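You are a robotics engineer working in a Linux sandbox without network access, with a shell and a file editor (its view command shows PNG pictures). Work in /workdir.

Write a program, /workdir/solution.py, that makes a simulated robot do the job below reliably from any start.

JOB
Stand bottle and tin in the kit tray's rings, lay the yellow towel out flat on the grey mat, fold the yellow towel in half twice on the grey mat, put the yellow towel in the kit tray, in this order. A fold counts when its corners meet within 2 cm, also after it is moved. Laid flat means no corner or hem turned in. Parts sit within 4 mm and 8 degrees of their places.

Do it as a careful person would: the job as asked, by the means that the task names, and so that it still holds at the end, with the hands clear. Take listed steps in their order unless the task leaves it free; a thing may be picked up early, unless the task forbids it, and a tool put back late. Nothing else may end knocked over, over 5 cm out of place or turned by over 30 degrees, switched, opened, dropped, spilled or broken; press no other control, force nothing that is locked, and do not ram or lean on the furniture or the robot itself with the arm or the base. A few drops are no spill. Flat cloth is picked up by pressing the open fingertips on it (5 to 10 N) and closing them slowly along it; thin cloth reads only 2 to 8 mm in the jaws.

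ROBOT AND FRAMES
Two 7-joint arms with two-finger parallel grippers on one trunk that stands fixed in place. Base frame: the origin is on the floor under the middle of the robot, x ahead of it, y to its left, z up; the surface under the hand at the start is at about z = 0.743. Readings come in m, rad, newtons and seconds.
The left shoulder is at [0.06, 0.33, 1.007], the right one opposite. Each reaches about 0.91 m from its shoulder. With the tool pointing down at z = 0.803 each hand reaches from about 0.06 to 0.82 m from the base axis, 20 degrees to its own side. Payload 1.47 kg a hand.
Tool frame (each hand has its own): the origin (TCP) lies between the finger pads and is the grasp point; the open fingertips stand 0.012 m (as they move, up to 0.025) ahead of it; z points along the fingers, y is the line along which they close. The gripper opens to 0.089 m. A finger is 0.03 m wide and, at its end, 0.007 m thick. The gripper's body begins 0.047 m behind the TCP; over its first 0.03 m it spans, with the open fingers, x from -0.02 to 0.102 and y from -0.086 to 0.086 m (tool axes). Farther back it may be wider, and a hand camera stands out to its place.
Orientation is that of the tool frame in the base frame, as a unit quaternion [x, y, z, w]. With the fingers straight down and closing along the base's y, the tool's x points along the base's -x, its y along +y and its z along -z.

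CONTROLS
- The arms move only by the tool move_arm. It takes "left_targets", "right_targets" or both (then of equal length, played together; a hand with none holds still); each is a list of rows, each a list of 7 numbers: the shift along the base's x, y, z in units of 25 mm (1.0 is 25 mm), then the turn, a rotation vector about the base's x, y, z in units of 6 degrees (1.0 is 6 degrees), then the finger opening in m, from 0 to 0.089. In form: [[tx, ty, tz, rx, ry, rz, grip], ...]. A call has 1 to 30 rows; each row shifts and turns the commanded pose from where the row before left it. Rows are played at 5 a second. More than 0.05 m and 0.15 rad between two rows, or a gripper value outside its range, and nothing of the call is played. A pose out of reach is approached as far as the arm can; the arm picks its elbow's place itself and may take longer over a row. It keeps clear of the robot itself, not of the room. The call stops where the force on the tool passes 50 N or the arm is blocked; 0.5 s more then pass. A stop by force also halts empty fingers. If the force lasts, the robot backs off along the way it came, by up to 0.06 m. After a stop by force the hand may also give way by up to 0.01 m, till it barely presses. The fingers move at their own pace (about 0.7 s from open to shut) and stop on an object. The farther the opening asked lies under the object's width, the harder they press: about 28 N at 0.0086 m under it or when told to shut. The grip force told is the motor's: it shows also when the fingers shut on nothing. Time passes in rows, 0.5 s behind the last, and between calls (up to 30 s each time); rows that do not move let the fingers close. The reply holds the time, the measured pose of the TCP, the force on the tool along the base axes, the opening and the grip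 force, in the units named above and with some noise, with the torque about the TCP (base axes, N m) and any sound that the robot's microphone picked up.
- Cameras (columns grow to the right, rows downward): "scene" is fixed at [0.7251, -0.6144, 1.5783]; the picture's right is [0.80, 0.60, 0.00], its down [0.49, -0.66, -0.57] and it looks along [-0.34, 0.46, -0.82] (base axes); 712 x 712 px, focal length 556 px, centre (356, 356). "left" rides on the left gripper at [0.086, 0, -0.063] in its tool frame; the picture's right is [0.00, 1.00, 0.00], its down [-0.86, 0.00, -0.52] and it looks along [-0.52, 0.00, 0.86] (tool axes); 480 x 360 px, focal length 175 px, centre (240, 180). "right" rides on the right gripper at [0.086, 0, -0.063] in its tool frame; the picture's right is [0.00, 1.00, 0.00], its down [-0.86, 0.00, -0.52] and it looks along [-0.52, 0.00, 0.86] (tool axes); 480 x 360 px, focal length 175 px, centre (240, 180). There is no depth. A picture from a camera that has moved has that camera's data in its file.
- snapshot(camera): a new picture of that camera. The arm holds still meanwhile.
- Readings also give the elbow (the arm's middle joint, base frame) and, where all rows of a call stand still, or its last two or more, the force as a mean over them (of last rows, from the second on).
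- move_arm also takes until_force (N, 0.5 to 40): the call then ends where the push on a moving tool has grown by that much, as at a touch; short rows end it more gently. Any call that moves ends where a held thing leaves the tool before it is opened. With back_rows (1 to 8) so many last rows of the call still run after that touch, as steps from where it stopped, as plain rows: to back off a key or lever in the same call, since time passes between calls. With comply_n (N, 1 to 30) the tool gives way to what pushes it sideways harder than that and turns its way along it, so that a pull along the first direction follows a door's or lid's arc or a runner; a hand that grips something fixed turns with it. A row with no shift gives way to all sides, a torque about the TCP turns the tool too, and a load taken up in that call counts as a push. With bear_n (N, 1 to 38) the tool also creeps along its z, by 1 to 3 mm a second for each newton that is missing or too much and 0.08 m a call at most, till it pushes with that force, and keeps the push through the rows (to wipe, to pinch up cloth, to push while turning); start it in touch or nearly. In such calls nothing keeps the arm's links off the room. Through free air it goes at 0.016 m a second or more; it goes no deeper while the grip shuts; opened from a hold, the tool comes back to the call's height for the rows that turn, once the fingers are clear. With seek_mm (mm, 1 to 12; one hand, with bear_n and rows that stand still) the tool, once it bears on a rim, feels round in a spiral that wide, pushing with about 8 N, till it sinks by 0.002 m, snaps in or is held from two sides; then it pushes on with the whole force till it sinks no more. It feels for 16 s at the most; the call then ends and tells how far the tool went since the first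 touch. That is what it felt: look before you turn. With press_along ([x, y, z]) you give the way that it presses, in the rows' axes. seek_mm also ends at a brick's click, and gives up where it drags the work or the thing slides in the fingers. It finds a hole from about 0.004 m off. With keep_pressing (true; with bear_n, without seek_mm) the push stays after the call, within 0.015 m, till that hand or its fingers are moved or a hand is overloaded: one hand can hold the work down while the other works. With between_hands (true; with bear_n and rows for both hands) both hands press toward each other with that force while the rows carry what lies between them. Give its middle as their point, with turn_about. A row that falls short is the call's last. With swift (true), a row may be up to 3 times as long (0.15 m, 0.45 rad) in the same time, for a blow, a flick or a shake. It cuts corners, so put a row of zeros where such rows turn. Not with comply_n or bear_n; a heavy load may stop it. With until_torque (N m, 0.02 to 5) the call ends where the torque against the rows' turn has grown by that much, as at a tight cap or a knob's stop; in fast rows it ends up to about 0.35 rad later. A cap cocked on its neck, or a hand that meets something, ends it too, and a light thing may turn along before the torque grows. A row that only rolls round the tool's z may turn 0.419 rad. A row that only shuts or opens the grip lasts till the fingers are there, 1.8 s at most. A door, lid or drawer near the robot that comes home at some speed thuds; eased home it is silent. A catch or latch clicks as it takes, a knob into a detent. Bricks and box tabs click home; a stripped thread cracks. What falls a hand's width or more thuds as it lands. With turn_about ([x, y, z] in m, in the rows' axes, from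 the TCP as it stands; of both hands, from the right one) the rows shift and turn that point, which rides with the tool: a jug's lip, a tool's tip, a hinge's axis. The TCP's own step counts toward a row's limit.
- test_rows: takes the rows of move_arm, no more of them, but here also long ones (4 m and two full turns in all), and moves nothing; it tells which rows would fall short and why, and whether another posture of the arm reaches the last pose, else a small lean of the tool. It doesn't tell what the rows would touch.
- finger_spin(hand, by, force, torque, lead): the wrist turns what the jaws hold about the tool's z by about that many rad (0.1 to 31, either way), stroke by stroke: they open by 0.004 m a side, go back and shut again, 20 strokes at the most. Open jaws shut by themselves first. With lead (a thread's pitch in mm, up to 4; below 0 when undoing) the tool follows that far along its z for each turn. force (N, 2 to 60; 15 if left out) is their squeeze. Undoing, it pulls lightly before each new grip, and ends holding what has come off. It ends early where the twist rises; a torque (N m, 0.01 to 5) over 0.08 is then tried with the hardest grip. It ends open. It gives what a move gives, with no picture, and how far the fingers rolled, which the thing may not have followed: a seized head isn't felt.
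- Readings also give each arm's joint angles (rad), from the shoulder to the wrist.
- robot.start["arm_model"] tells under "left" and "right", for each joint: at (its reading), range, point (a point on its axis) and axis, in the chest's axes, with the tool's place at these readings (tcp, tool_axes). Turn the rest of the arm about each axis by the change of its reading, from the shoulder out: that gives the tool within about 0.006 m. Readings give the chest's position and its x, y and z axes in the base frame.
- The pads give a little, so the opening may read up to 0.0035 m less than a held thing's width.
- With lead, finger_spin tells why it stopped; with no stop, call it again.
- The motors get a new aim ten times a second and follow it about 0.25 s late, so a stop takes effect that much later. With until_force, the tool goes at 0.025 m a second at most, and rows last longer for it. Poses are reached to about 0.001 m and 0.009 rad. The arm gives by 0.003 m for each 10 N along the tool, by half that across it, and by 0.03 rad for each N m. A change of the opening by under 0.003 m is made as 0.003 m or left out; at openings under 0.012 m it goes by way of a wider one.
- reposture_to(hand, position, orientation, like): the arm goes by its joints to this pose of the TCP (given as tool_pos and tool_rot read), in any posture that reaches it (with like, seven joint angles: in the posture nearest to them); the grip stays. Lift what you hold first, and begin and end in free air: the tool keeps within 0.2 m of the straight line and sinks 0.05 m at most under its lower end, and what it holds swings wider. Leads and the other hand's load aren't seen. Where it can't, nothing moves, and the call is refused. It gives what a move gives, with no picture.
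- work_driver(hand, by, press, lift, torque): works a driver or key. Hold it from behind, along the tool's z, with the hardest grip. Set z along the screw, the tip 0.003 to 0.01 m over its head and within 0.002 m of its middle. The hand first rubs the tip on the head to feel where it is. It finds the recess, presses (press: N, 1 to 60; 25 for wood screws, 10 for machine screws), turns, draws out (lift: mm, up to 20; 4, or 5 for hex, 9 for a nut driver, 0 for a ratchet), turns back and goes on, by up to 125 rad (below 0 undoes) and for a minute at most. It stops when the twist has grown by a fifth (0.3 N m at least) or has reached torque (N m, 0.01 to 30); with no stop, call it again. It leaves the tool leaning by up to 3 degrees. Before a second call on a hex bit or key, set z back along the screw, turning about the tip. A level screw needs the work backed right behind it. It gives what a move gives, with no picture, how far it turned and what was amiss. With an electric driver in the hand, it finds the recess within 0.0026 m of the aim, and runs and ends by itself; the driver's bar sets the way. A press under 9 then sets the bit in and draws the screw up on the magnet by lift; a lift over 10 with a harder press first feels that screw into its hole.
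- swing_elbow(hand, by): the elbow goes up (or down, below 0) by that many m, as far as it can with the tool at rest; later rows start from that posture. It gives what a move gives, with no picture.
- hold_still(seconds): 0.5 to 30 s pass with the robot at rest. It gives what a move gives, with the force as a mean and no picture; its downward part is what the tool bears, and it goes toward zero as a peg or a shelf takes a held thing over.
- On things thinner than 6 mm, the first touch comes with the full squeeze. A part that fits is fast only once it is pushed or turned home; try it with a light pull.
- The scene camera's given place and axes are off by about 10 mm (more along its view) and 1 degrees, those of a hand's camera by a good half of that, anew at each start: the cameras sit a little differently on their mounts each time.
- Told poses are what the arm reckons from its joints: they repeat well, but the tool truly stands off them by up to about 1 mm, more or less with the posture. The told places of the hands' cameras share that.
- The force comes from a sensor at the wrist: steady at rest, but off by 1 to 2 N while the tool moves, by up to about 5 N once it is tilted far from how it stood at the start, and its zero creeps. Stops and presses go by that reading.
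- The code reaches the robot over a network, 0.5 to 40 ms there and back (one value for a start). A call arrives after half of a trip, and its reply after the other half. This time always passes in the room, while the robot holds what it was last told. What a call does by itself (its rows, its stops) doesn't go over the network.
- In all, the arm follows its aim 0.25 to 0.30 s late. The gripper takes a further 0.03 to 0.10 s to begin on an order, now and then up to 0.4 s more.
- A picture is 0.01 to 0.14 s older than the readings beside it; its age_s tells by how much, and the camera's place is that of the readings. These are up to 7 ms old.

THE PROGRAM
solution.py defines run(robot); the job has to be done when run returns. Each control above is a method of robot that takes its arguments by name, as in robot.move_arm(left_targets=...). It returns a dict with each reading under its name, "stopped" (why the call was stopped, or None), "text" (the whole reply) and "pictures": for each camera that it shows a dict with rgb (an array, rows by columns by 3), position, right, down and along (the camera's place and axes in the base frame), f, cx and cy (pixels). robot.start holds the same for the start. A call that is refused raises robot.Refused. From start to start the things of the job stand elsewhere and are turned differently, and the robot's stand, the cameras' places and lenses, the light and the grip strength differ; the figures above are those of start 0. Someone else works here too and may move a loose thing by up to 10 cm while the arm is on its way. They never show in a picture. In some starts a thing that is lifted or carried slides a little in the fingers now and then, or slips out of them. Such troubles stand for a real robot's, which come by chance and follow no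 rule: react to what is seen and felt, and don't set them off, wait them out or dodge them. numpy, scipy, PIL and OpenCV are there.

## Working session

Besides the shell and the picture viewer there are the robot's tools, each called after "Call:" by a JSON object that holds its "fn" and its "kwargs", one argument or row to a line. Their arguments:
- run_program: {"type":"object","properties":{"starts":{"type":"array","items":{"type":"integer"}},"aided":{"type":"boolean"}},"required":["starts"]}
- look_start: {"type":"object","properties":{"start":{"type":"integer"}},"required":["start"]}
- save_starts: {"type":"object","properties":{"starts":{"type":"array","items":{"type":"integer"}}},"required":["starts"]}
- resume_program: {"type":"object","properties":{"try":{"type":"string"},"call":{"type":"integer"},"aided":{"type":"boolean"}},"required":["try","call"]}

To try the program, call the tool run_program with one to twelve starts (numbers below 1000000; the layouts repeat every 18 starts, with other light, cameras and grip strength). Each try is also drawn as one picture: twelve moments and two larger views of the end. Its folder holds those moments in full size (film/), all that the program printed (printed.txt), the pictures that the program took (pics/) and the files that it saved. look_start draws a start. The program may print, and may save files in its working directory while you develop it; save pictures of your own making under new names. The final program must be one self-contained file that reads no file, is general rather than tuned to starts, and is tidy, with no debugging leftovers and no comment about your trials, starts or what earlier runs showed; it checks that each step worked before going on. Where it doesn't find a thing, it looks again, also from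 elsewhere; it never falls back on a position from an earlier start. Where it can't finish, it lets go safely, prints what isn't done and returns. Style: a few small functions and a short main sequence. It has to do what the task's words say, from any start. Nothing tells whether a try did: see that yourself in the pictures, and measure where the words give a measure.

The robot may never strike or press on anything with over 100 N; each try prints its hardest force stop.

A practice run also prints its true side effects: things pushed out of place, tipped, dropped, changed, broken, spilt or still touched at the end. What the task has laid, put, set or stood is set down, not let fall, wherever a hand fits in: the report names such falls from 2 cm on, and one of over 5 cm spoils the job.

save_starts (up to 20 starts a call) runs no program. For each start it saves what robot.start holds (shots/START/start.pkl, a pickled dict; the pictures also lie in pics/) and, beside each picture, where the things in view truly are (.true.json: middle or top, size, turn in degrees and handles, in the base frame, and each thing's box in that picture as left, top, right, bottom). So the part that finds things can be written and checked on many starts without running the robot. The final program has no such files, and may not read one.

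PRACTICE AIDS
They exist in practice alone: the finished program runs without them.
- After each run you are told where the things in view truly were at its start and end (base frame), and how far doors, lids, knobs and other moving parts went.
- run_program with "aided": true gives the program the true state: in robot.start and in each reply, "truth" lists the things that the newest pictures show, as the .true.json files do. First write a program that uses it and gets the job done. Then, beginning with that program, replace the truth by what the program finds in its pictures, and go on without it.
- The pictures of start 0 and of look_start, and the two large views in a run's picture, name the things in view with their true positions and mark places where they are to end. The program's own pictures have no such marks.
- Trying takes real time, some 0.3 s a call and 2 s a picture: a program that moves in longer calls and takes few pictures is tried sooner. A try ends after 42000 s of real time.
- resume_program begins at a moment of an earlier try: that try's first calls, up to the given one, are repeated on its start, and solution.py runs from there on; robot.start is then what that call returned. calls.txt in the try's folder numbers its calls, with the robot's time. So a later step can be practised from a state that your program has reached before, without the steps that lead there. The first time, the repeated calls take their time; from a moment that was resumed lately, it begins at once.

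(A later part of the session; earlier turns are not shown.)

```bash
cd /workdir && ls && wc -l src/*.py dev/*.py && cat dev/mk.sh dev/mx.sh
```

```text
__pycache__
dev
pics
runs
shots
solution.py
src
start0
   155 src/a_rig.py
   225 src/b_see.py
   231 src/c_things.py
    80 src/d_outline.py
   258 src/e_towel.py
   146 dev/base.py
    22 dev/data.py
    60 dev/dbg.py
    26 dev/e1.py
    27 dev/e10.py
    10 dev/e11.py
    26 dev/e2.py
    23 dev/e3.py
    21 dev/e4.py
    23 dev/e5.py
    16 dev/e6.py
    25 dev/e7.py
    12 dev/e8.py
    13 dev/e9.py
    11 dev/env.py
    44 dev/ex.py
    19 dev/looks.py
    10 dev/m1.py
    16 dev/m2.py
    36 dev/s1.py
    16 dev/sheet.py
    22 dev/t_things.py
    30 dev/x1.py
    27 dev/x10.py
    29 dev/x11.py
    23 dev/x12.py
    12 dev/x13.py
    19 dev/x14.py
    20 dev/x15.py
    24 dev/x16.py
    21 dev/x17.py
    26 dev/x18.py
    37 dev/x19.py
    15 dev/x2.py
    39 dev/x20.py
    46 dev/x21.py
    44 dev/x22.py
    26 dev/x3.py
     8 dev/x4.py
    28 dev/x5.py
    20 dev/x6.py
     8 dev/x7.py
    26 dev/x8.py
    19 dev/x9.py
    45 dev/xa.py
    13 dev/zoom.py
  2178 total
#!/bin/bash
cd /workdir; cat src/[a-y]_*.py dev/dbg.py dev/$1.py > solution.py; python3 -m py_compile solution.py; date
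#!/bin/bash
cd /workdir; cat src/[a-y]_*.py dev/dbg.py dev/ex.py dev/$1.py > solution.py; python3 -m py_compile solution.py; date
```

```bash
cd /workdir && cat src/a_rig.py src/b_see.py
```

```text
"""Packs a polishing kit: bottle and tin go into the tray's rings, then the towel is spread,
folded twice on the mat and laid in the tray. Lengths are in m, angles in degrees."""
import re
from collections import namedtuple

import cv2
import numpy as np
from scipy import ndimage
from scipy.optimize import least_squares
from scipy.spatial import KDTree
from scipy.spatial.transform import Rotation
from scipy.stats import siegelslopes

HANDS = ("left", "right")
SIDE, OTHER = {"left": 1, "right": -1}, {"left": "right", "right": "left"}
SHOULDER = {"left": np.array([0.06, 0.33, 1.007]), "right": np.array([0.06, -0.33, 1.007])}
DOWN = Rotation.from_quat([0, 1, 0, 0])
OPEN, TIP = 0.089, 0.0245           # widest opening; fingertips ahead of the TCP when nearly shut
TABLE_Z, MAT_Z, MAT_SIZE = 0.740, 0.743, 0.36
TRAY_Z, WALL_Z, TRAY_SIZE = 0.744, 0.775, 0.225


class Trouble(Exception):
    """A step that could not be completed."""


# ---------------------------------------------------------------- moving

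def turned(yaw, pitch=0.0, roll=0.0):
    """Tool orientation. At yaw 0 the camera is on the robot's side of the fingers;
    a pitch below 0 swings the fingertips toward the camera's side."""
    return Rotation.from_euler("ZYX", [yaw, -pitch, roll], degrees=True) * DOWN


def pose(at=None, yaw=None, pitch=None, roll=None, grip=None):
    """A waypoint [x, y, z, yaw, pitch, roll, grip]; what is left out stays as it was."""
    return np.array([*([None] * 3 if at is None else at), yaw, pitch, roll, grip], float)


def heading(angle):
    return np.array([np.cos(np.radians(angle)), np.sin(np.radians(angle))])


def bearing(vector):
    return np.degrees(np.arctan2(vector[1], vector[0]))


def unit(vector):
    return np.asarray(vector) / np.linalg.norm(vector)


def nearest_turn(angle, to, period=360):
    return to + (angle - to + period / 2) % period - period / 2


class Rig:
    """The two arms and their cameras."""

    def __init__(self, robot):
        self.robot, self.now = robot, robot.start
        self.yaw = {h: 0.0 for h in HANDS}
        self.grip = {h: OPEN for h in HANDS}
        self.camera = {h: Camera(robot.start["pictures"][h], self.pos(h), self.rot(h)) for h in HANDS}

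    def pos(self, hand):
        return np.array(self.now[hand + "_tool_pos"], float)

    def rot(self, hand):
        return Rotation.from_quat(self.now[hand + "_tool_rot"])

    def gap(self, hand):
        return self.now[hand + "_finger_gap"]

    def force(self, hand):
        return np.array(self.now[hand + "_wrist_force"], float)

    def state(self, hand):
        yaw, pitch, roll = (self.rot(hand) * DOWN.inv()).as_euler("ZYX", degrees=True)
        self.yaw[hand] = nearest_turn(yaw, self.yaw[hand])
        return pose(self.pos(hand), self.yaw[hand], -pitch, roll, self.grip[hand])

    def rows(self, ways, step, turn):
        """Cuts each hand's waypoints into the rows of move_arm; also gives the pose after each row."""
        last = {h: self.state(h) for h in ways}
        rows, poses = {h: [] for h in ways}, {h: [] for h in ways}
        for points in zip(*ways.values()):
            goal = {h: np.where(np.isnan(p), last[h], p) for h, p in zip(ways, points)}
            count = max(max(np.linalg.norm((goal[h] - last[h])[:3]) / step,
                            np.linalg.norm((goal[h] - last[h])[3:6]) / turn, 1) for h in ways)
            for h in ways:
                line = np.linspace(last[h], goal[h], int(np.ceil(count)) + 1)
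                line[:, 6] = goal[h][6]
                for a, b in zip(line, line[1:]):
                    spin = (turned(*b[3:6]) * turned(*a[3:6]).inv()).as_rotvec(degrees=True)
                    rows[h].append(np.r_[(b - a)[:3] / 0.025, spin / 6, b[6]].tolist())
                    poses[h].append(b)
            last = goal
        return rows, poses

    def move(self, ways, step=0.04, turn=7.5, **options):
        """Moves the hands together through their waypoints; True if they arrive.
        Cloth that only settles in shut jaws is reported as lost, so that such a report does not end the move."""
        rows, poses = self.rows(ways, step, turn)
        goal = {h: poses[h][-1] for h in ways}
        while any(rows.values()):
            self.now = self.robot.move_arm(**{h + "_targets": rows[h][:30] for h in ways}, **options)
            note(self)
            stop = re.search(r"row (\d+)", self.now["stopped"] or "")
            done = min(int(stop[1]) if stop else 30, *map(len, rows.values()))
            for h in ways:
                self.yaw[h], self.grip[h] = poses[h][done - 1][[3, 6]]
            if self.now["stopped"] and not ("left the tool" in self.now["stopped"] and max(self.grip[h] for h in ways) < 0.03):
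                return False
            rows, poses = self.rows({h: poses[h][done:] for h in ways}, step * 1.2, turn * 1.1)
        return all(np.linalg.norm(self.pos(h) - goal[h][:3]) < 0.012 for h in ways)

    def go(self, hand, *points, **options):
        return self.move({hand: points}, **options)

    def fly(self, hand, goal):
        """Goes through free air by the joints, into the plain elbow-up posture."""
        goal = np.where(np.isnan(goal), self.state(hand), goal)
        side, out = SIDE[hand], bearing(goal[:3] - SHOULDER[hand])
        goal[3] = nearest_turn(goal[3], out + 180 * side)
        like = np.radians([-side * out, 0, 0, 120, 0, 60, side * (goal[3] - out) - 180])
        try:
            self.now = self.robot.reposture_to(hand=hand, position=goal[:3].tolist(), like=like.tolist(),
                                               orientation=turned(*goal[3:6]).as_quat().tolist())
            self.yaw[hand] = goal[3]
        except self.robot.Refused as e:
            log("refused", hand, goal.round(2), e)
        return self.go(hand, goal)

    def look(self, hand):
        return View(self.robot.snapshot(camera=hand)["pictures"][hand], self.camera[hand])

    def eye_pose(self, hand, eye, yaw, pitch):
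        """The waypoint that brings the hand's camera to a place."""
        return pose(np.asarray(eye) - turned(yaw, pitch).apply(self.camera[hand].mount), yaw, pitch, 0, OPEN)

    def look_from(self, hand, eye, pitch=-12.0):
        self.fly(hand, self.eye_pose(hand, eye, 180 * SIDE[hand], pitch))
        return self.look(hand)

    def rise(self, hand, z=0.96):
        if self.pos(hand)[2] < z - 0.01:
            self.go(hand, pose([None, None, z]))

    def park(self, hand):
        aside = [0.45, 0.5 * SIDE[hand], 1.05]
        if np.linalg.norm(self.pos(hand) - aside) > 0.01:
            self.rise(hand)
            self.fly(hand, pose(aside, 180 * SIDE[hand], 0, 0, OPEN))


# ---------------------------------------------------------------- seeing

class Camera:
    """A hand's camera: its place on the tool, the error of its told pose, and what the open fingers hide."""

    def __init__(self, picture, tcp, rot):
        self.mount = rot.inv().apply(picture["position"] - tcp)
        self.error, self.tint = np.zeros(6), np.ones(3, np.float32)
        self.clear = np.ones(np.shape(picture["rgb"])[:2], np.uint8)
        finger = np.array([[x, y, z] for x in (-0.02, 0.02) for y, z in
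                           ((0.036, 0.02), (0.060, 0.02), (0.072, -0.03), (0.03, -0.06), (0.09, -0.06))])
        body = np.array([[x, y, z] for x in (-0.02, 0.036) for y in (-0.09, 0.09) for z in (-0.047, -0.08)])
        for part in (finger, finger * [1, -1, 1], body):
            pixels = View(picture, self).pixels(tcp + rot.apply(part)).clip(-5000, 5000)
            cv2.fillConvexPoly(self.clear, cv2.convexHull(pixels.astype(np.int32)), 0)


class View:
    """One picture. The told camera pose is corrected by a shift and a turn in the camera's axes."""

    def __init__(self, picture, camera):
        self.picture, self.camera = picture, camera
        self.told = np.array([picture[k] for k in ("right", "down", "along")], float).T
        self.f, self.centre = picture["f"], np.array([picture["cx"], picture["cy"]]) - 0.5

    @property
    def rgb(self):
        return np.asarray(self.picture["rgb"], np.float32) / self.camera.tint

    @property
    def eye(self):
        return self.picture["position"] + self.told @ self.camera.error[:3]

    @property
    def axes(self):
        return self.told @ Rotation.from_rotvec(self.camera.error[3:]).as_matrix()

    def pixels(self, points):
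        local = (np.asarray(points) - self.eye) @ self.axes
        return local[..., :2] / np.maximum(local[..., 2:], 1e-6) * self.f + self.centre

    def rays(self, pixels):
        flat = (np.asarray(pixels, float) - self.centre) / self.f
        return np.concatenate([flat, np.ones_like(flat[..., :1])], -1) @ self.axes.T

    def ground(self, pixels, z):
        """Where the rays of these pixels meet the level z."""
        rays = self.rays(pixels)
        return (self.eye + rays * (z - self.eye[2]) / rays[..., 2:])[..., :2]

    def colours(self, xy, z):
        """The colours seen at a 2-d array of places on the level z; NaN where they are out of sight."""
        pixels = self.pixels(at_height(xy, z)).clip(-9, 9999).astype(np.float32)
        image = np.where(self.camera.clear[..., None] > 0, self.rgb, np.float32("nan"))
        return cv2.remap(image, pixels, None, cv2.INTER_LINEAR, borderValue=(np.nan,) * 3)


class Plan:
    """A square grid on the table, in which pictures are redrawn as seen from straight above."""

    def __init__(self, centre, size, cell):
        self.cell, self.origin = cell, np.asarray(centre) - size / 2
        self.xy = self.origin + np.moveaxis(np.indices((int(size / cell),) * 2), 0, -1) * cell

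    def parts(self, mask):
        """The places of each connected part of a mask, the largest first."""
        labels, count = ndimage.label(mask)
        order = np.argsort(-np.bincount(labels.ravel(), minlength=count + 1)[1:])
        return [self.xy[labels == 1 + i] for i in order[:8]]


def at_height(xy, z):
    xy = np.asarray(xy, float)
    return np.concatenate([xy, np.zeros_like(xy[..., :1]) + z], -1)


def across(vector):
    return np.stack([-vector[..., 1], vector[..., 0]], -1)


def table_colour(colours):
    """The colour of the table, which is the brightest large grey surface."""
    seen = colours[np.isfinite(colours[..., 0])]
    grey = seen[seen.min(1) > 0.65 * seen.max(1)]
    level = grey.sum(1)
    low, high = np.percentile(level, [80, 95])
    return grey[(level >= low) & (level <= high)].mean(0)


def darkness(colours):
    return -colours.mean(-1)


def redness(colours):
    r, g, b = np.moveaxis(colours, -1, 0)
    return r - g - 2 * np.maximum(g - b, 0)


def blueness(colours):
    return colours[..., 2] - 1.25 * colours[..., 0]


def yellowness(colours):
    return colours[..., :2].min(-1) - colours[..., 2]


def has(tone, colours):
    return tone(colours) > 0.11 * (colours.sum(-1) + 60)


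def edges(view, places, outward, z, reach, tone):
    """How far outside each place on an outline the tone falls off; NaN where there is no clear edge."""
    offsets = np.linspace(-1, 1, 41) * (reach + 0.003)
    colours = view.colours(places[:, None] + offsets[:, None] * outward[:, None], z)
    fall = -np.gradient(ndimage.gaussian_filter1d(tone(colours), 1.0, axis=1), axis=1)
    fall = np.nan_to_num(fall * np.isfinite(fall).all(1, keepdims=True))
    peak = fall.max(1)
    weight = np.maximum(fall - 0.5 * peak[:, None], 0) * (abs(offsets - offsets[fall.argmax(1), None]) < 0.006)
    clear = peak > 0.4 * np.percentile(peak, 90)
    if tone is not yellowness:
        clear &= ~has(yellowness, colours).any(1)
    return np.where(clear, weight @ offsets / (weight.sum(1) + 1e-9), np.nan)


def find_mat(views):
    """The mat's rough middle and turn, as [x, y, angle]; takes the cameras' colour cast from the table."""
    plan = Plan([0.55, 0.0], 1.2, 0.004)
    mask = np.zeros(plan.xy.shape[:2], bool)
    for view in views:
        colours = view.colours(plan.xy, MAT_Z)
        table = table_colour(colours)
        view.camera.tint *= table / table.mean()
        r, g, b = np.moveaxis(colours / table, -1, 0)
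        mask |= ndimage.binary_opening((g > 0.25) & (g < 0.7) & (b > 1.15 * r) & (b < 1.7 * r), iterations=3)
    for part in plan.parts(mask):
        centre, size, angle = cv2.minAreaRect(part.astype(np.float32))
        if np.abs(np.array(size) - MAT_SIZE).max() < 0.05:
            return np.array([*centre, nearest_turn(angle, 0, 90)])
    return None


def calibrate(views, mat):
    """Fits the mat's place and the cameras' errors to the mat's edges in all views; gives the mat's place."""
    cameras = list(dict.fromkeys(view.camera for view in views))
    likely = np.tile([0.006] * 3 + [0.01] * 3, len(cameras))

    def misfit(guess, seen):
        for camera, error in zip(cameras, guess[3:].reshape(-1, 6)):
            camera.error = error
        gaps = [(view.ground(pixels, MAT_Z) - guess[:2]) @ heading(guess[2] + side) - MAT_SIZE / 2
                for view, side, pixels in seen]
        return np.concatenate([*gaps, 0.0005 * guess[3:] / likely]) * 1000

    guess = np.concatenate([mat, *[camera.error for camera in cameras]])
    for reach in (0.025, 0.010, 0.004):
        seen = []
        for side in (0, 90, 180, 270):
            out = heading(guess[2] + side)
            places = guess[:2] + MAT_SIZE * (out / 2 + np.linspace(-0.45, 0.45, 25)[:, None] * across(out))
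            for view in views:
                if (view.eye[:2] - guess[:2]) @ out < MAT_SIZE / 2:
                    found = places + edges(view, places, out[None], MAT_Z, reach, darkness)[:, None] * out
                    seen.append((view, side, view.pixels(at_height(found[np.isfinite(found[:, 0])], MAT_Z))))
        guess = least_squares(misfit, guess, args=(seen,), loss="cauchy", f_scale=reach * 150,
                              x_scale=np.r_[0.01, 0.01, 1, likely]).x
    if np.median(np.abs(misfit(guess, seen))) > 1.0:
        raise Trouble("the mat's edges do not agree between the pictures")
    return guess[:3]


def find_tray(view):
    """The tray's middle and turn, and the rough middles of its two rings."""
    plan = Plan(view.eye[:2], 0.7, 0.002)
    colours = view.colours(plan.xy, WALL_Z)
    shade = colours / table_colour(colours)
    dark = (shade.mean(-1) < 0.5) & (shade[..., 2] - shade[..., 0] < 0.07)
    dark = ndimage.binary_fill_holes(ndimage.binary_opening(dark, iterations=2))
    for body in plan.parts(cv2.morphologyEx(np.uint8(dark), cv2.MORPH_OPEN, np.ones((45, 45)))):
        centre, size, angle = cv2.minAreaRect(body.astype(np.float32))
        beyond = np.abs((plan.xy - centre) @ heading([angle, angle + 90])).max(-1) - TRAY_SIZE / 2
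        blobs = plan.parts(ndimage.binary_opening(dark & (beyond > 0.012), iterations=5))
        rings = [blob.mean(0) for blob in blobs if 0.0012 < len(blob) * plan.cell ** 2 < 0.005
                 and np.linalg.norm(blob.mean(0) - centre) < 0.2]
        if np.abs(np.array(size) - TRAY_SIZE).max() < 0.03 and len(rings) == 2:
            return np.array([*centre, nearest_turn(angle, 0, 90)]), rings
    return None


def fit_round(view, outline, place, tone, foot=TABLE_Z):
    """Fits an upright round shape, given as (radius, height) pairs, to the edges in a view.
    Gives its place and the share of its outline that is seen to fit."""
    spokes = heading(np.arange(0, 360, 6)).T
    shape = np.concatenate([at_height(radius * spokes, foot + height) for radius, height in outline])
    level = shape[:, 2].mean()
    for reach in (0.012, 0.005, 0.002):
        cast = view.ground(view.pixels(shape + [*place, 0]), level)
        offsets = edges(view, cast[np.argmax(spokes @ cast.T, 1)], spokes, level, reach, tone) * 1000
        found = np.isfinite(offsets)
        if found.sum() < 20:
            return place, 0.0
        fit = least_squares(lambda shift: spokes[found] @ shift - offsets[found], np.zeros(2),
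                            loss="cauchy", f_scale=reach * 200)
        place = place + fit.x / 1000
    return place, np.sum(np.abs(fit.fun) < 1.0) / len(spokes)


def find_thing(view, thing, foot=TABLE_Z):
    """Where the bottle or the tin stands upright, from the blobs of its colour; or None."""
    labels, count = ndimage.label(has(thing.tone, view.rgb))
    sizes = np.bincount(labels.ravel(), minlength=count + 1)[1:]
    fits = [(None, 0.41)]
    for label in [1 + i for i in np.argsort(-sizes)[:6] if sizes[i] > 30]:
        blob = np.argwhere(labels == label)[:, ::-1]
        middle = (blob.min(0) + blob.max(0)) / 2
        if unit(view.rays(middle))[2] < -0.45:
            place = view.ground(middle, foot + np.mean(thing.outline, 0)[1])
            fits.append(fit_round(view, thing.outline, place, thing.tone, foot))
    return max(fits, key=lambda fit: fit[1])[0]


Thing = namedtuple("Thing", "name width height hold tone outline ring")
BOTTLE = Thing("bottle", 0.044, 0.122, 0.074, redness, ((0.021, 0.077), (0.021, 0.092), (0.018, 0.1)), ((0.026, 0.0), (0.026, 0.039)))
TIN = Thing("tin", 0.055, 0.040, 0.030, blueness, ((0.027, 0.002), (0.027, 0.039)), ((0.0325, 0.0), (0.0325, 0.016)))
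```

```bash
cd /workdir && cat src/d_outline.py src/e_towel.py
```

```text
# ---------------------------------------------------------------- the towel's outline

TOWEL = 0.294
Corner = namedtuple("Corner", "xy run arms doubt")


def outline_in(view, near, z):
    """The towel's outline, anticlockwise in steps of 1 mm, and whether all of it is in sight; or None."""
    plan = Plan(near, 0.8, 0.001)
    colours = view.colours(plan.xy, z)
    mask = cv2.morphologyEx(np.uint8(has(yellowness, colours * [1.04, 1.04, 0.96])), cv2.MORPH_CLOSE, np.ones((3, 3)))
    rims = cv2.findContours(mask, cv2.RETR_EXTERNAL, cv2.CHAIN_APPROX_NONE)[0]
    rim = max(rims, key=cv2.contourArea, default=None)
    if rim is None or cv2.contourArea(rim) < 1500:
        return None, False
    cells = tuple(rim[:, 0, ::-1].T)
    whole = np.mean(ndimage.binary_dilation(np.isnan(colours[..., 0]), iterations=3, border_value=1)[cells]) < 0.005
    line = ndimage.gaussian_filter1d(plan.xy[cells], 1.5, axis=0, mode="wrap")
    run = np.cumsum(np.linalg.norm(line - np.roll(line, 1, 0), axis=1))
    line = np.stack([np.interp(np.arange(0, run[-1], 0.001), run, part, period=run[-1]) for part in line.T], 1)
    return line[::1 if cv2.contourArea(np.float32(line), True) > 0 else -1], whole


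def corners_of(view, line, z):
    """The pointed places of an outline. A true corner is square, has straight hems and lies smooth."""
    back, on = np.roll(line, 22, 0) - line, np.roll(line, -22, 0) - line
    angle, corners = (bearing(back.T) - bearing(on.T)) % 360, []
    for i in np.flatnonzero((angle < 145) & (angle == ndimage.minimum_filter1d(angle, 31, mode="wrap"))):
        hems = [line[(i + way * np.arange(5, 36)) % len(line)] for way in (1, -1)]
        arms = np.array([unit(hem[16:26].mean(0) - hem[:8].mean(0)) for hem in hems])
        bend = max(np.ptp(hem @ across(arm)) for hem, arm in zip(hems, arms))
        wedge = line[i] + np.moveaxis(np.mgrid[0.006:0.035:0.002, 0.006:0.035:0.002], 0, -1) @ arms
        shade = view.colours(wedge, z)[..., :2].sum(-1)
        rough = np.nan_to_num(np.std(shade) / np.mean(shade), nan=0.2)
        corners.append(Corner(line[i], i * 0.001, arms, abs(angle[i] - 95) / 12 + bend / 0.003 + rough / 0.08))
    return corners


class Sheet:
    """The four straight sides that fit an outline. Its corners run near right, far right, far left, near left."""

    def __init__(self, line):
        centre, _, angle = cv2.minAreaRect(np.float32(line))
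        axes = heading(nearest_turn(angle, 0, 90) + np.array([0, 90]))
        local = (line - centre) @ axes
        half, sides = np.abs(local).max(0), []
        for k, sign in ((0, -1), (1, -1), (0, 1), (1, 1)):
            spots = np.linspace(-0.8, 0.8, 33) * half[1 - k]
            reach = [(sign * local[abs(local[:, 1 - k] - spot) < 0.002, k]).max() for spot in spots]
            slope, offset = siegelslopes(reach, spots)
            sides.append([*(np.eye(2)[k] * sign - np.eye(2)[1 - k] * slope), offset])
        pairs = np.stack([sides, np.roll(sides, -1, 0)], 1)
        self.line = line
        self.corners = centre + np.linalg.solve(pairs[..., :2], pairs[..., 2:])[..., 0] @ axes.T
        self.middle = self.corners.mean(0)
        self.near, self.right, self.far, self.left = (self.corners + np.roll(self.corners, 1, 0)) / 2
        self.size = np.linalg.norm([self.far - self.near, self.left - self.right], axis=1)
        border = np.concatenate(np.linspace(self.corners, np.roll(self.corners, 1, 0), 60))
        self.flaw = max(KDTree(line).query(border)[0].max(), KDTree(border).query(line)[0].max())


def see_towel(rig, table, near, z=MAT_Z + 0.001, height=0.40):
    """Looks down on the towel, first where it is expected and then all over the table. Gives the view and outline."""
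    places = [near] + [table.at(*place) for place in ((0, 0), (-0.05, 0.3), (-0.05, -0.3), (0.1, 0.45), (0.15, 0.15))]
    for place in places:
        for _ in range(3):
            hand = "left" if table.local(place)[1] > -0.04 else "right"
            rig.park(OTHER[hand])
            view = rig.look_from(hand, [place[0] - 0.02, place[1], z + height], -15)
            line, whole = outline_in(view, place, z)
            if line is None:
                break
            if whole:
                return view, line
            place, height = (line.min(0) + line.max(0)) / 2, min(height + 0.05, 0.48)
        else:
            return view, line
    raise Trouble("the towel was not found")


# ---------------------------------------------------------------- handling the towel

def tips(xy, z, yaw, lean=0.0, grip=None):
    """The waypoint that puts the fingertips at a place, swung away from the robot by the lean."""
    pitch, roll = lean * heading(-yaw)
    return pose(np.array([*xy, z]) - turned(yaw, pitch, roll).apply([0, 0, TIP]), yaw, pitch, roll, grip)


def lean_to(hand, xy, z):
    """The least lean with which the hand's wrist stays within its reach."""
    leans = np.arange(0, 56, 2)
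    wrists = np.array([*xy, z]) + 0.275 * np.stack([-np.sin(np.radians(leans)), 0 * leans, np.cos(np.radians(leans))], 1)
    return leans[np.argmax((np.linalg.norm(wrists - SHOULDER[hand], axis=1) < 0.705) | (leans == leans[-1]))]


def tip_of(rig, hand):
    return (rig.pos(hand) + rig.rot(hand).apply([0, 0, TIP]))[:2]


def shifted(rig, hand, xy=(0, 0), z=0.0, grip=None):
    return pose(rig.pos(hand) + [*xy, z], grip=grip)


def has_cloth(rig, *hands):
    return all(rig.gap(h) > 0.001 for h in hands)


def bearing_down(rig, ways, push, **options):
    return rig.move(ways, bear_n=push, press_along=[0, 0, -1], **options)


def pinch(rig, spots, opening=0.042):
    """Presses the open fingertips on the cloth and shuts them slowly. spots: hand -> (place, yaw)."""
    for extra in (0, 0.012):
        def at(z):
            return {h: [tips(xy, z, yaw, lean_to(h, xy, MAT_Z), opening + extra)] for h, (xy, yaw) in spots.items()}

        if not rig.move(at(0.785), step=0.03):
            return False
        rig.move(at(0.747), until_force=6)
        bearing_down(rig, {h: [pose()] * 4 for h in spots}, 7)
        bearing_down(rig, {h: [pose(grip=g) for g in (*np.linspace(opening + extra, 0.013, 4)[1:], 0, 0)] for h in spots}, 7)
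        log("pinch", [(h, rig.gap(h), rig.pos(h)) for h in spots])
        spots = {h: spot for h, spot in spots.items() if not has_cloth(rig, h)}
        if not spots:
            return True
        rig.move({h: [shifted(rig, h, z=0.04)] for h in spots})
    return False


def draw_along(rig, spots, way):
    """Presses the shut fingertips on the cloth, coming in low against the way, and draws it along the way."""
    def at(xy, z):
        lean = max(lean_to(h, place + share * way, MAT_Z) for h, (place, _) in spots.items() for share in (0, 1))
        return {h: [tips(place + xy, z, yaw, lean, 0)] for h, (place, yaw) in spots.items()}

    for xy, z in ((0.022 * unit(way), 0.785), (0.022 * unit(way), MAT_Z + 0.013), (0, MAT_Z + 0.006)):
        rig.move(at(xy, z), step=0.015)
    bearing_down(rig, {h: [pose()] * 4 for h in spots}, 4)
    bearing_down(rig, {h: [shifted(rig, h, way)] for h in spots}, 4, step=0.01)
    rig.move({h: [shifted(rig, h, z=0.12)] for h in spots}, step=0.03)


def draping(end, way, length):
    """Places and heights that lay a hanging cloth of that length down along a way, with the held edge at the end."""
    path = ((length, length + 0.012), (length - 0.02, length - 0.03), (0.065, 0.06), (0.025, 0.022), (0, 0.008))
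    return [(end - way * back, MAT_Z + 0.002 + height) for back, height in path]


class Hold:
    """Both hands holding the cloth, side by side on a line that runs from the right hand to the left one."""

    def __init__(self, rig, yaws, leans=None):
        left, right = (tip_of(rig, h) for h in HANDS)
        self.rig, self.yaws, self.leans = rig, yaws, leans
        self.middle, self.width = (left + right) / 2, np.linalg.norm(left - right)
        self.line = nearest_turn(bearing(left - right), 90)

    def carry(self, path, line=None, step=0.03):
        """Takes the middle of the line through places and heights; True if both hands still hold the cloth."""
        self.line = self.line if line is None else line
        ways = {h: [] for h in HANDS}
        for self.middle, self.height in path:
            ends = {h: self.middle + SIDE[h] * self.width / 2 * heading(self.line) for h in HANDS}
            leans = self.leans or dict.fromkeys(HANDS, max(lean_to(h, ends[h], self.height) for h in HANDS))
            for h in HANDS:
                ways[h].append(tips(ends[h], self.height, self.yaws[h] + self.line, leans[h]))
        self.rig.move(ways, step=step)
        return has_cloth(self.rig, *HANDS)

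    def pull_taut(self):
        def tension():
            return (self.rig.force("right") - self.rig.force("left"))[:2] @ heading(self.line) / 2

        slack = tension()
        while self.width < 0.36 and tension() < slack + 1.0 and has_cloth(self.rig, *HANDS):
            self.width += 0.006
            self.carry([(self.middle, self.height)])
        log("taut", self.width, tension() - slack)
        self.width -= 0.004


def withdraw(rig, *hands, height=0.12):
    """Opens the jaws a little and lifts the hands off the cloth."""
    rig.move({h: [pose(grip=0.03), shifted(rig, h, z=height)] for h in hands}, step=0.02)


def choose_corners(line, corners):
    """The two neighbouring corners that are most surely true ones and can be reached, as hand -> (corner, its two hems)."""
    choices = []
    for a in corners:
        for b in corners:
            hem, span = (b.run - a.run) % (len(line) * 0.001), np.linalg.norm(a.xy - b.xy)
            for first, second in (HANDS, HANDS[::-1]):
                choice = {first: (a.xy, *a.arms), second: (b.xy, *b.arms[::-1])}
                askew = abs(nearest_turn(bearing(choice["left"][0] - choice["right"][0]), 90) - 90)
                far = max(distance(h, choice[h][0]) for h in HANDS)
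                if span > 0.1 and hem < len(line) * 0.0005 and askew < 110 and far < 0.74:
                    choices.append((a.doubt + b.doubt + abs(hem - 0.28) / 0.04 + askew / 90 + (first == "left") / 2, choice))
    return min(choices, key=lambda choice: choice[0], default=(0, None))[1]


def take_corners(rig, table, choice):
    """Pinches one corner, draws it away to make room, and pinches the other. Gives the hold, or None."""
    chord = nearest_turn(bearing(choice["left"][0] - choice["right"][0]), 90)
    first, second = HANDS if chord < 90 else HANDS[::-1]
    yaws = {"left": 180, "right": -180} if first == "left" else {"left": 0, "right": -360}
    apart = SIDE[first] * heading(chord)

    def spot(hand, corner, hem, side):
        along = bearing(across(side))
        place = corner + 0.014 * hem + 0.033 * side
        place += table.axes[:, 0] * max(0, -0.18 - table.local(place)[0])
        return place, yaws[hand] + np.clip(nearest_turn(along, chord, 180), chord - 40, chord + 40)

    spots = {h: spot(h, *choice[h]) for h in HANDS}
    room = max(0, 0.225 - np.linalg.norm(spots[first][0] - spots[second][0]))
    rig.fly(second, tips(spots[second][0] - (room + 0.04) * apart, 0.88, yaws[second] + chord, 0, OPEN))
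    rig.fly(first, tips(spots[first][0], 0.88, spots[first][1], lean_to(first, spots[first][0], 0.88), OPEN))
    if not pinch(rig, {first: spots[first]}):
        return None
    place = spots[first][0] + room * apart
    rig.go(first, tips(place, 0.775, yaws[first] + chord, lean_to(first, place, 0.775)), step=0.02)
    corner = choice[second][0]
    rig.go(second, tips(corner - 0.03 * apart, 0.84, yaws[second] + chord, lean_to(second, corner, 0.84)))
    view = rig.look(second)
    line, _ = outline_in(view, corner, MAT_Z)
    again = [] if line is None else [c for c in corners_of(view, line, MAT_Z) if np.linalg.norm(c.xy - corner) < 0.04]
    if again:
        best = min(again, key=lambda c: c.doubt + np.linalg.norm(c.xy - corner) / 0.01)
        log("again", best.xy - corner, best.doubt)
        turn = 1 if choice[second][1] @ across(choice[second][2]) < 0 else -1
        spots[second] = spot(second, best.xy, *best.arms[::turn])
    return Hold(rig, yaws) if pinch(rig, {second: spots[second]}) else None


def spread_once(rig, table, view, line):
    """Takes the towel by two corners, lets it hang, draws it out over the mat and smooths the held hem."""
    choice = choose_corners(line, corners_of(view, line, MAT_Z))
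    forward = np.sign((line.mean(0) - choice["right"][0]) @ across(choice["left"][0] - choice["right"][0]))
    log("corners", [choice[h][0] for h in HANDS], forward)
    hold = take_corners(rig, table, choice)
    mark(rig, "pinched")
    if hold is None:
        return withdraw(rig, *HANDS)
    way = forward * table.axes[:, 0]
    end = table.middle + 0.07 * way
    hold.carry([(hold.middle, 0.86), (hold.middle, 1.03)])
    hold.carry([(table.at(-0.08, 0), 1.04)], table.turn + 90)
    hold.pull_taut()
    mark(rig, "hanging")
    hold.carry(draping(end, way, 0.26)[:3] + [(end + 0.005 * way, MAT_Z + 0.04)], step=0.025)
    hold.carry([(end - 0.018 * way, MAT_Z + 0.005)], step=0.012)
    mark(rig, "laid")
    withdraw(rig, *HANDS, height=0.04)
    rig.look("right")
    draw_along(rig, {h: (tip_of(rig, h) + 0.007 * way - SIDE[h] * 0.006 * table.axes[:, 1], rig.state(h)[3]) for h in HANDS}, 0.08 * way)


def lies_flat(table, sheet):
    log("flat?", sheet.size, sheet.flaw, table.local(sheet.middle), bearing(sheet.far - sheet.near))
    return sheet.size.min() > TOWEL - 0.012 and sheet.flaw < 0.016 and np.abs(table.local(sheet.line)).max() < MAT_SIZE / 2


def spread(rig, table, near):
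    for _ in range(3):
        view, line = see_towel(rig, table, near)
        mark(rig, "seen")
        sheet = Sheet(line)
        if lies_flat(table, sheet):
            return sheet
        spread_once(rig, table, view, line)
        near = table.middle
    raise Trouble("the towel does not lie flat")


def fold_across(rig, table, sheet):
    """Lifts the flat towel by both ends of its middle line, so that it hangs doubled, and lays it down again."""
    line = bearing(sheet.left - sheet.right)
    yaws, ends = {"left": 180, "right": -360}, {"left": sheet.left, "right": sheet.right}
    spots = {h: (ends[h] - SIDE[h] * 0.014 * heading(line), yaws[h] + line) for h in HANDS}
    for h in HANDS:
        rig.fly(h, tips(spots[h][0], 0.88, spots[h][1], 0, 0.04))
    pinch(rig, spots, 0.04)
    mark(rig, "pinched")
    hold = Hold(rig, yaws)
    path = draping(table.at(0.01, 0), table.axes[:, 0], 0.155)
    hold.carry([(hold.middle, 0.83), (hold.middle, path[0][1])])
    hold.carry(path[:1], table.turn + 90)
    mark(rig, "hanging")
    hold.carry(path[1:], step=0.025)
    withdraw(rig, *HANDS)


def fold_along(rig, table, sheet):
    """A pinch lifts one layer only. So the right hand pinches the fold and pulls, till both layers arch
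    at the open edge; there the left hand clamps them."""
    way = unit(sheet.far - sheet.near)
    line, place = nearest_turn(bearing(-way), 180), sheet.far - 0.012 * way
    rig.fly("left", tips(sheet.near - 0.05 * way, 0.88, line - 180, 20, OPEN))
    rig.fly("right", tips(place, 0.88, line - 360, 0, 0.04))
    pinch(rig, {"right": (place, line - 360)}, 0.04)
    mark(rig, "pinched")
    pulled = place + 0.04 * way
    rig.go("right", tips(place, 0.751, line - 360, 10), tips(pulled, 0.751, line - 360, 10), tips(pulled, 0.751, line - 360, -3), step=0.01, turn=4)
    mark(rig, "arched"); rig.look("left")
    clamp = pulled - 0.128 * way
    rig.go("left", tips(clamp, 0.79, line - 180, 10, 0.05), tips(clamp, 0.752, line - 180, 10), step=0.016)
    rig.go("left", *[pose(grip=g) for g in (0.04, 0.03, 0.02, 0.013, 0, 0)])
    log("clamp", rig.gap("left"))
    mark(rig, "clamped"); rig.look("left")
    hold = Hold(rig, {"left": -180, "right": -360}, {"left": 10, "right": -3})
    path = draping(table.at(-0.02, -0.05), -table.axes[:, 1], 0.155)
    hold.carry([(hold.middle, 0.83), (hold.middle, path[0][1])])
    hold.carry(path[:1], table.turn + 180)
    mark(rig, "hanging")
    hold.carry(path[1:], step=0.025)
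    withdraw(rig, *HANDS)


def drag_to_tray(rig, table, sheet):
    """Nips the middle of the last fold and draws the towel over the tray's wall, so that it never hangs free."""
    way = across(unit(sheet.far - sheet.near))
    yaw = bearing(way) - 270
    place = sheet.right + (OPT["bite"] - 0.0125) * way
    rig.park("left")
    rig.fly("right", tips(place - 0.005 * way, 0.86, yaw, 0, 0.025))
    rig.go("right", tips(place - 0.005 * way, 0.765, yaw), tips(place, 0.750, yaw), step=0.012)
    rig.go("right", *[shifted(rig, "right", way * (0.025 - g) / 2, grip=g) for g in (0.019, 0.013, 0, 0)])
    log("nip", rig.gap("right"))
    mark(rig, "nipped"); rig.look("right")
    along = heading(table.tray[2] + 90)
    end = table.tray[:2] - 0.068 * along
    path = ((place, 0.77), (place - 0.03 * way, 0.80), (end + 0.2 * along, 0.80), (end + 0.04 * along, 0.795), (end + 0.01 * along, 0.77), (end, 0.756))
    rig.go("right", *[tips(xy, z, table.tray[2] - 180, 10 * (i > 1)) for i, (xy, z) in enumerate(path)], step=0.02)
    withdraw(rig, "right")
```

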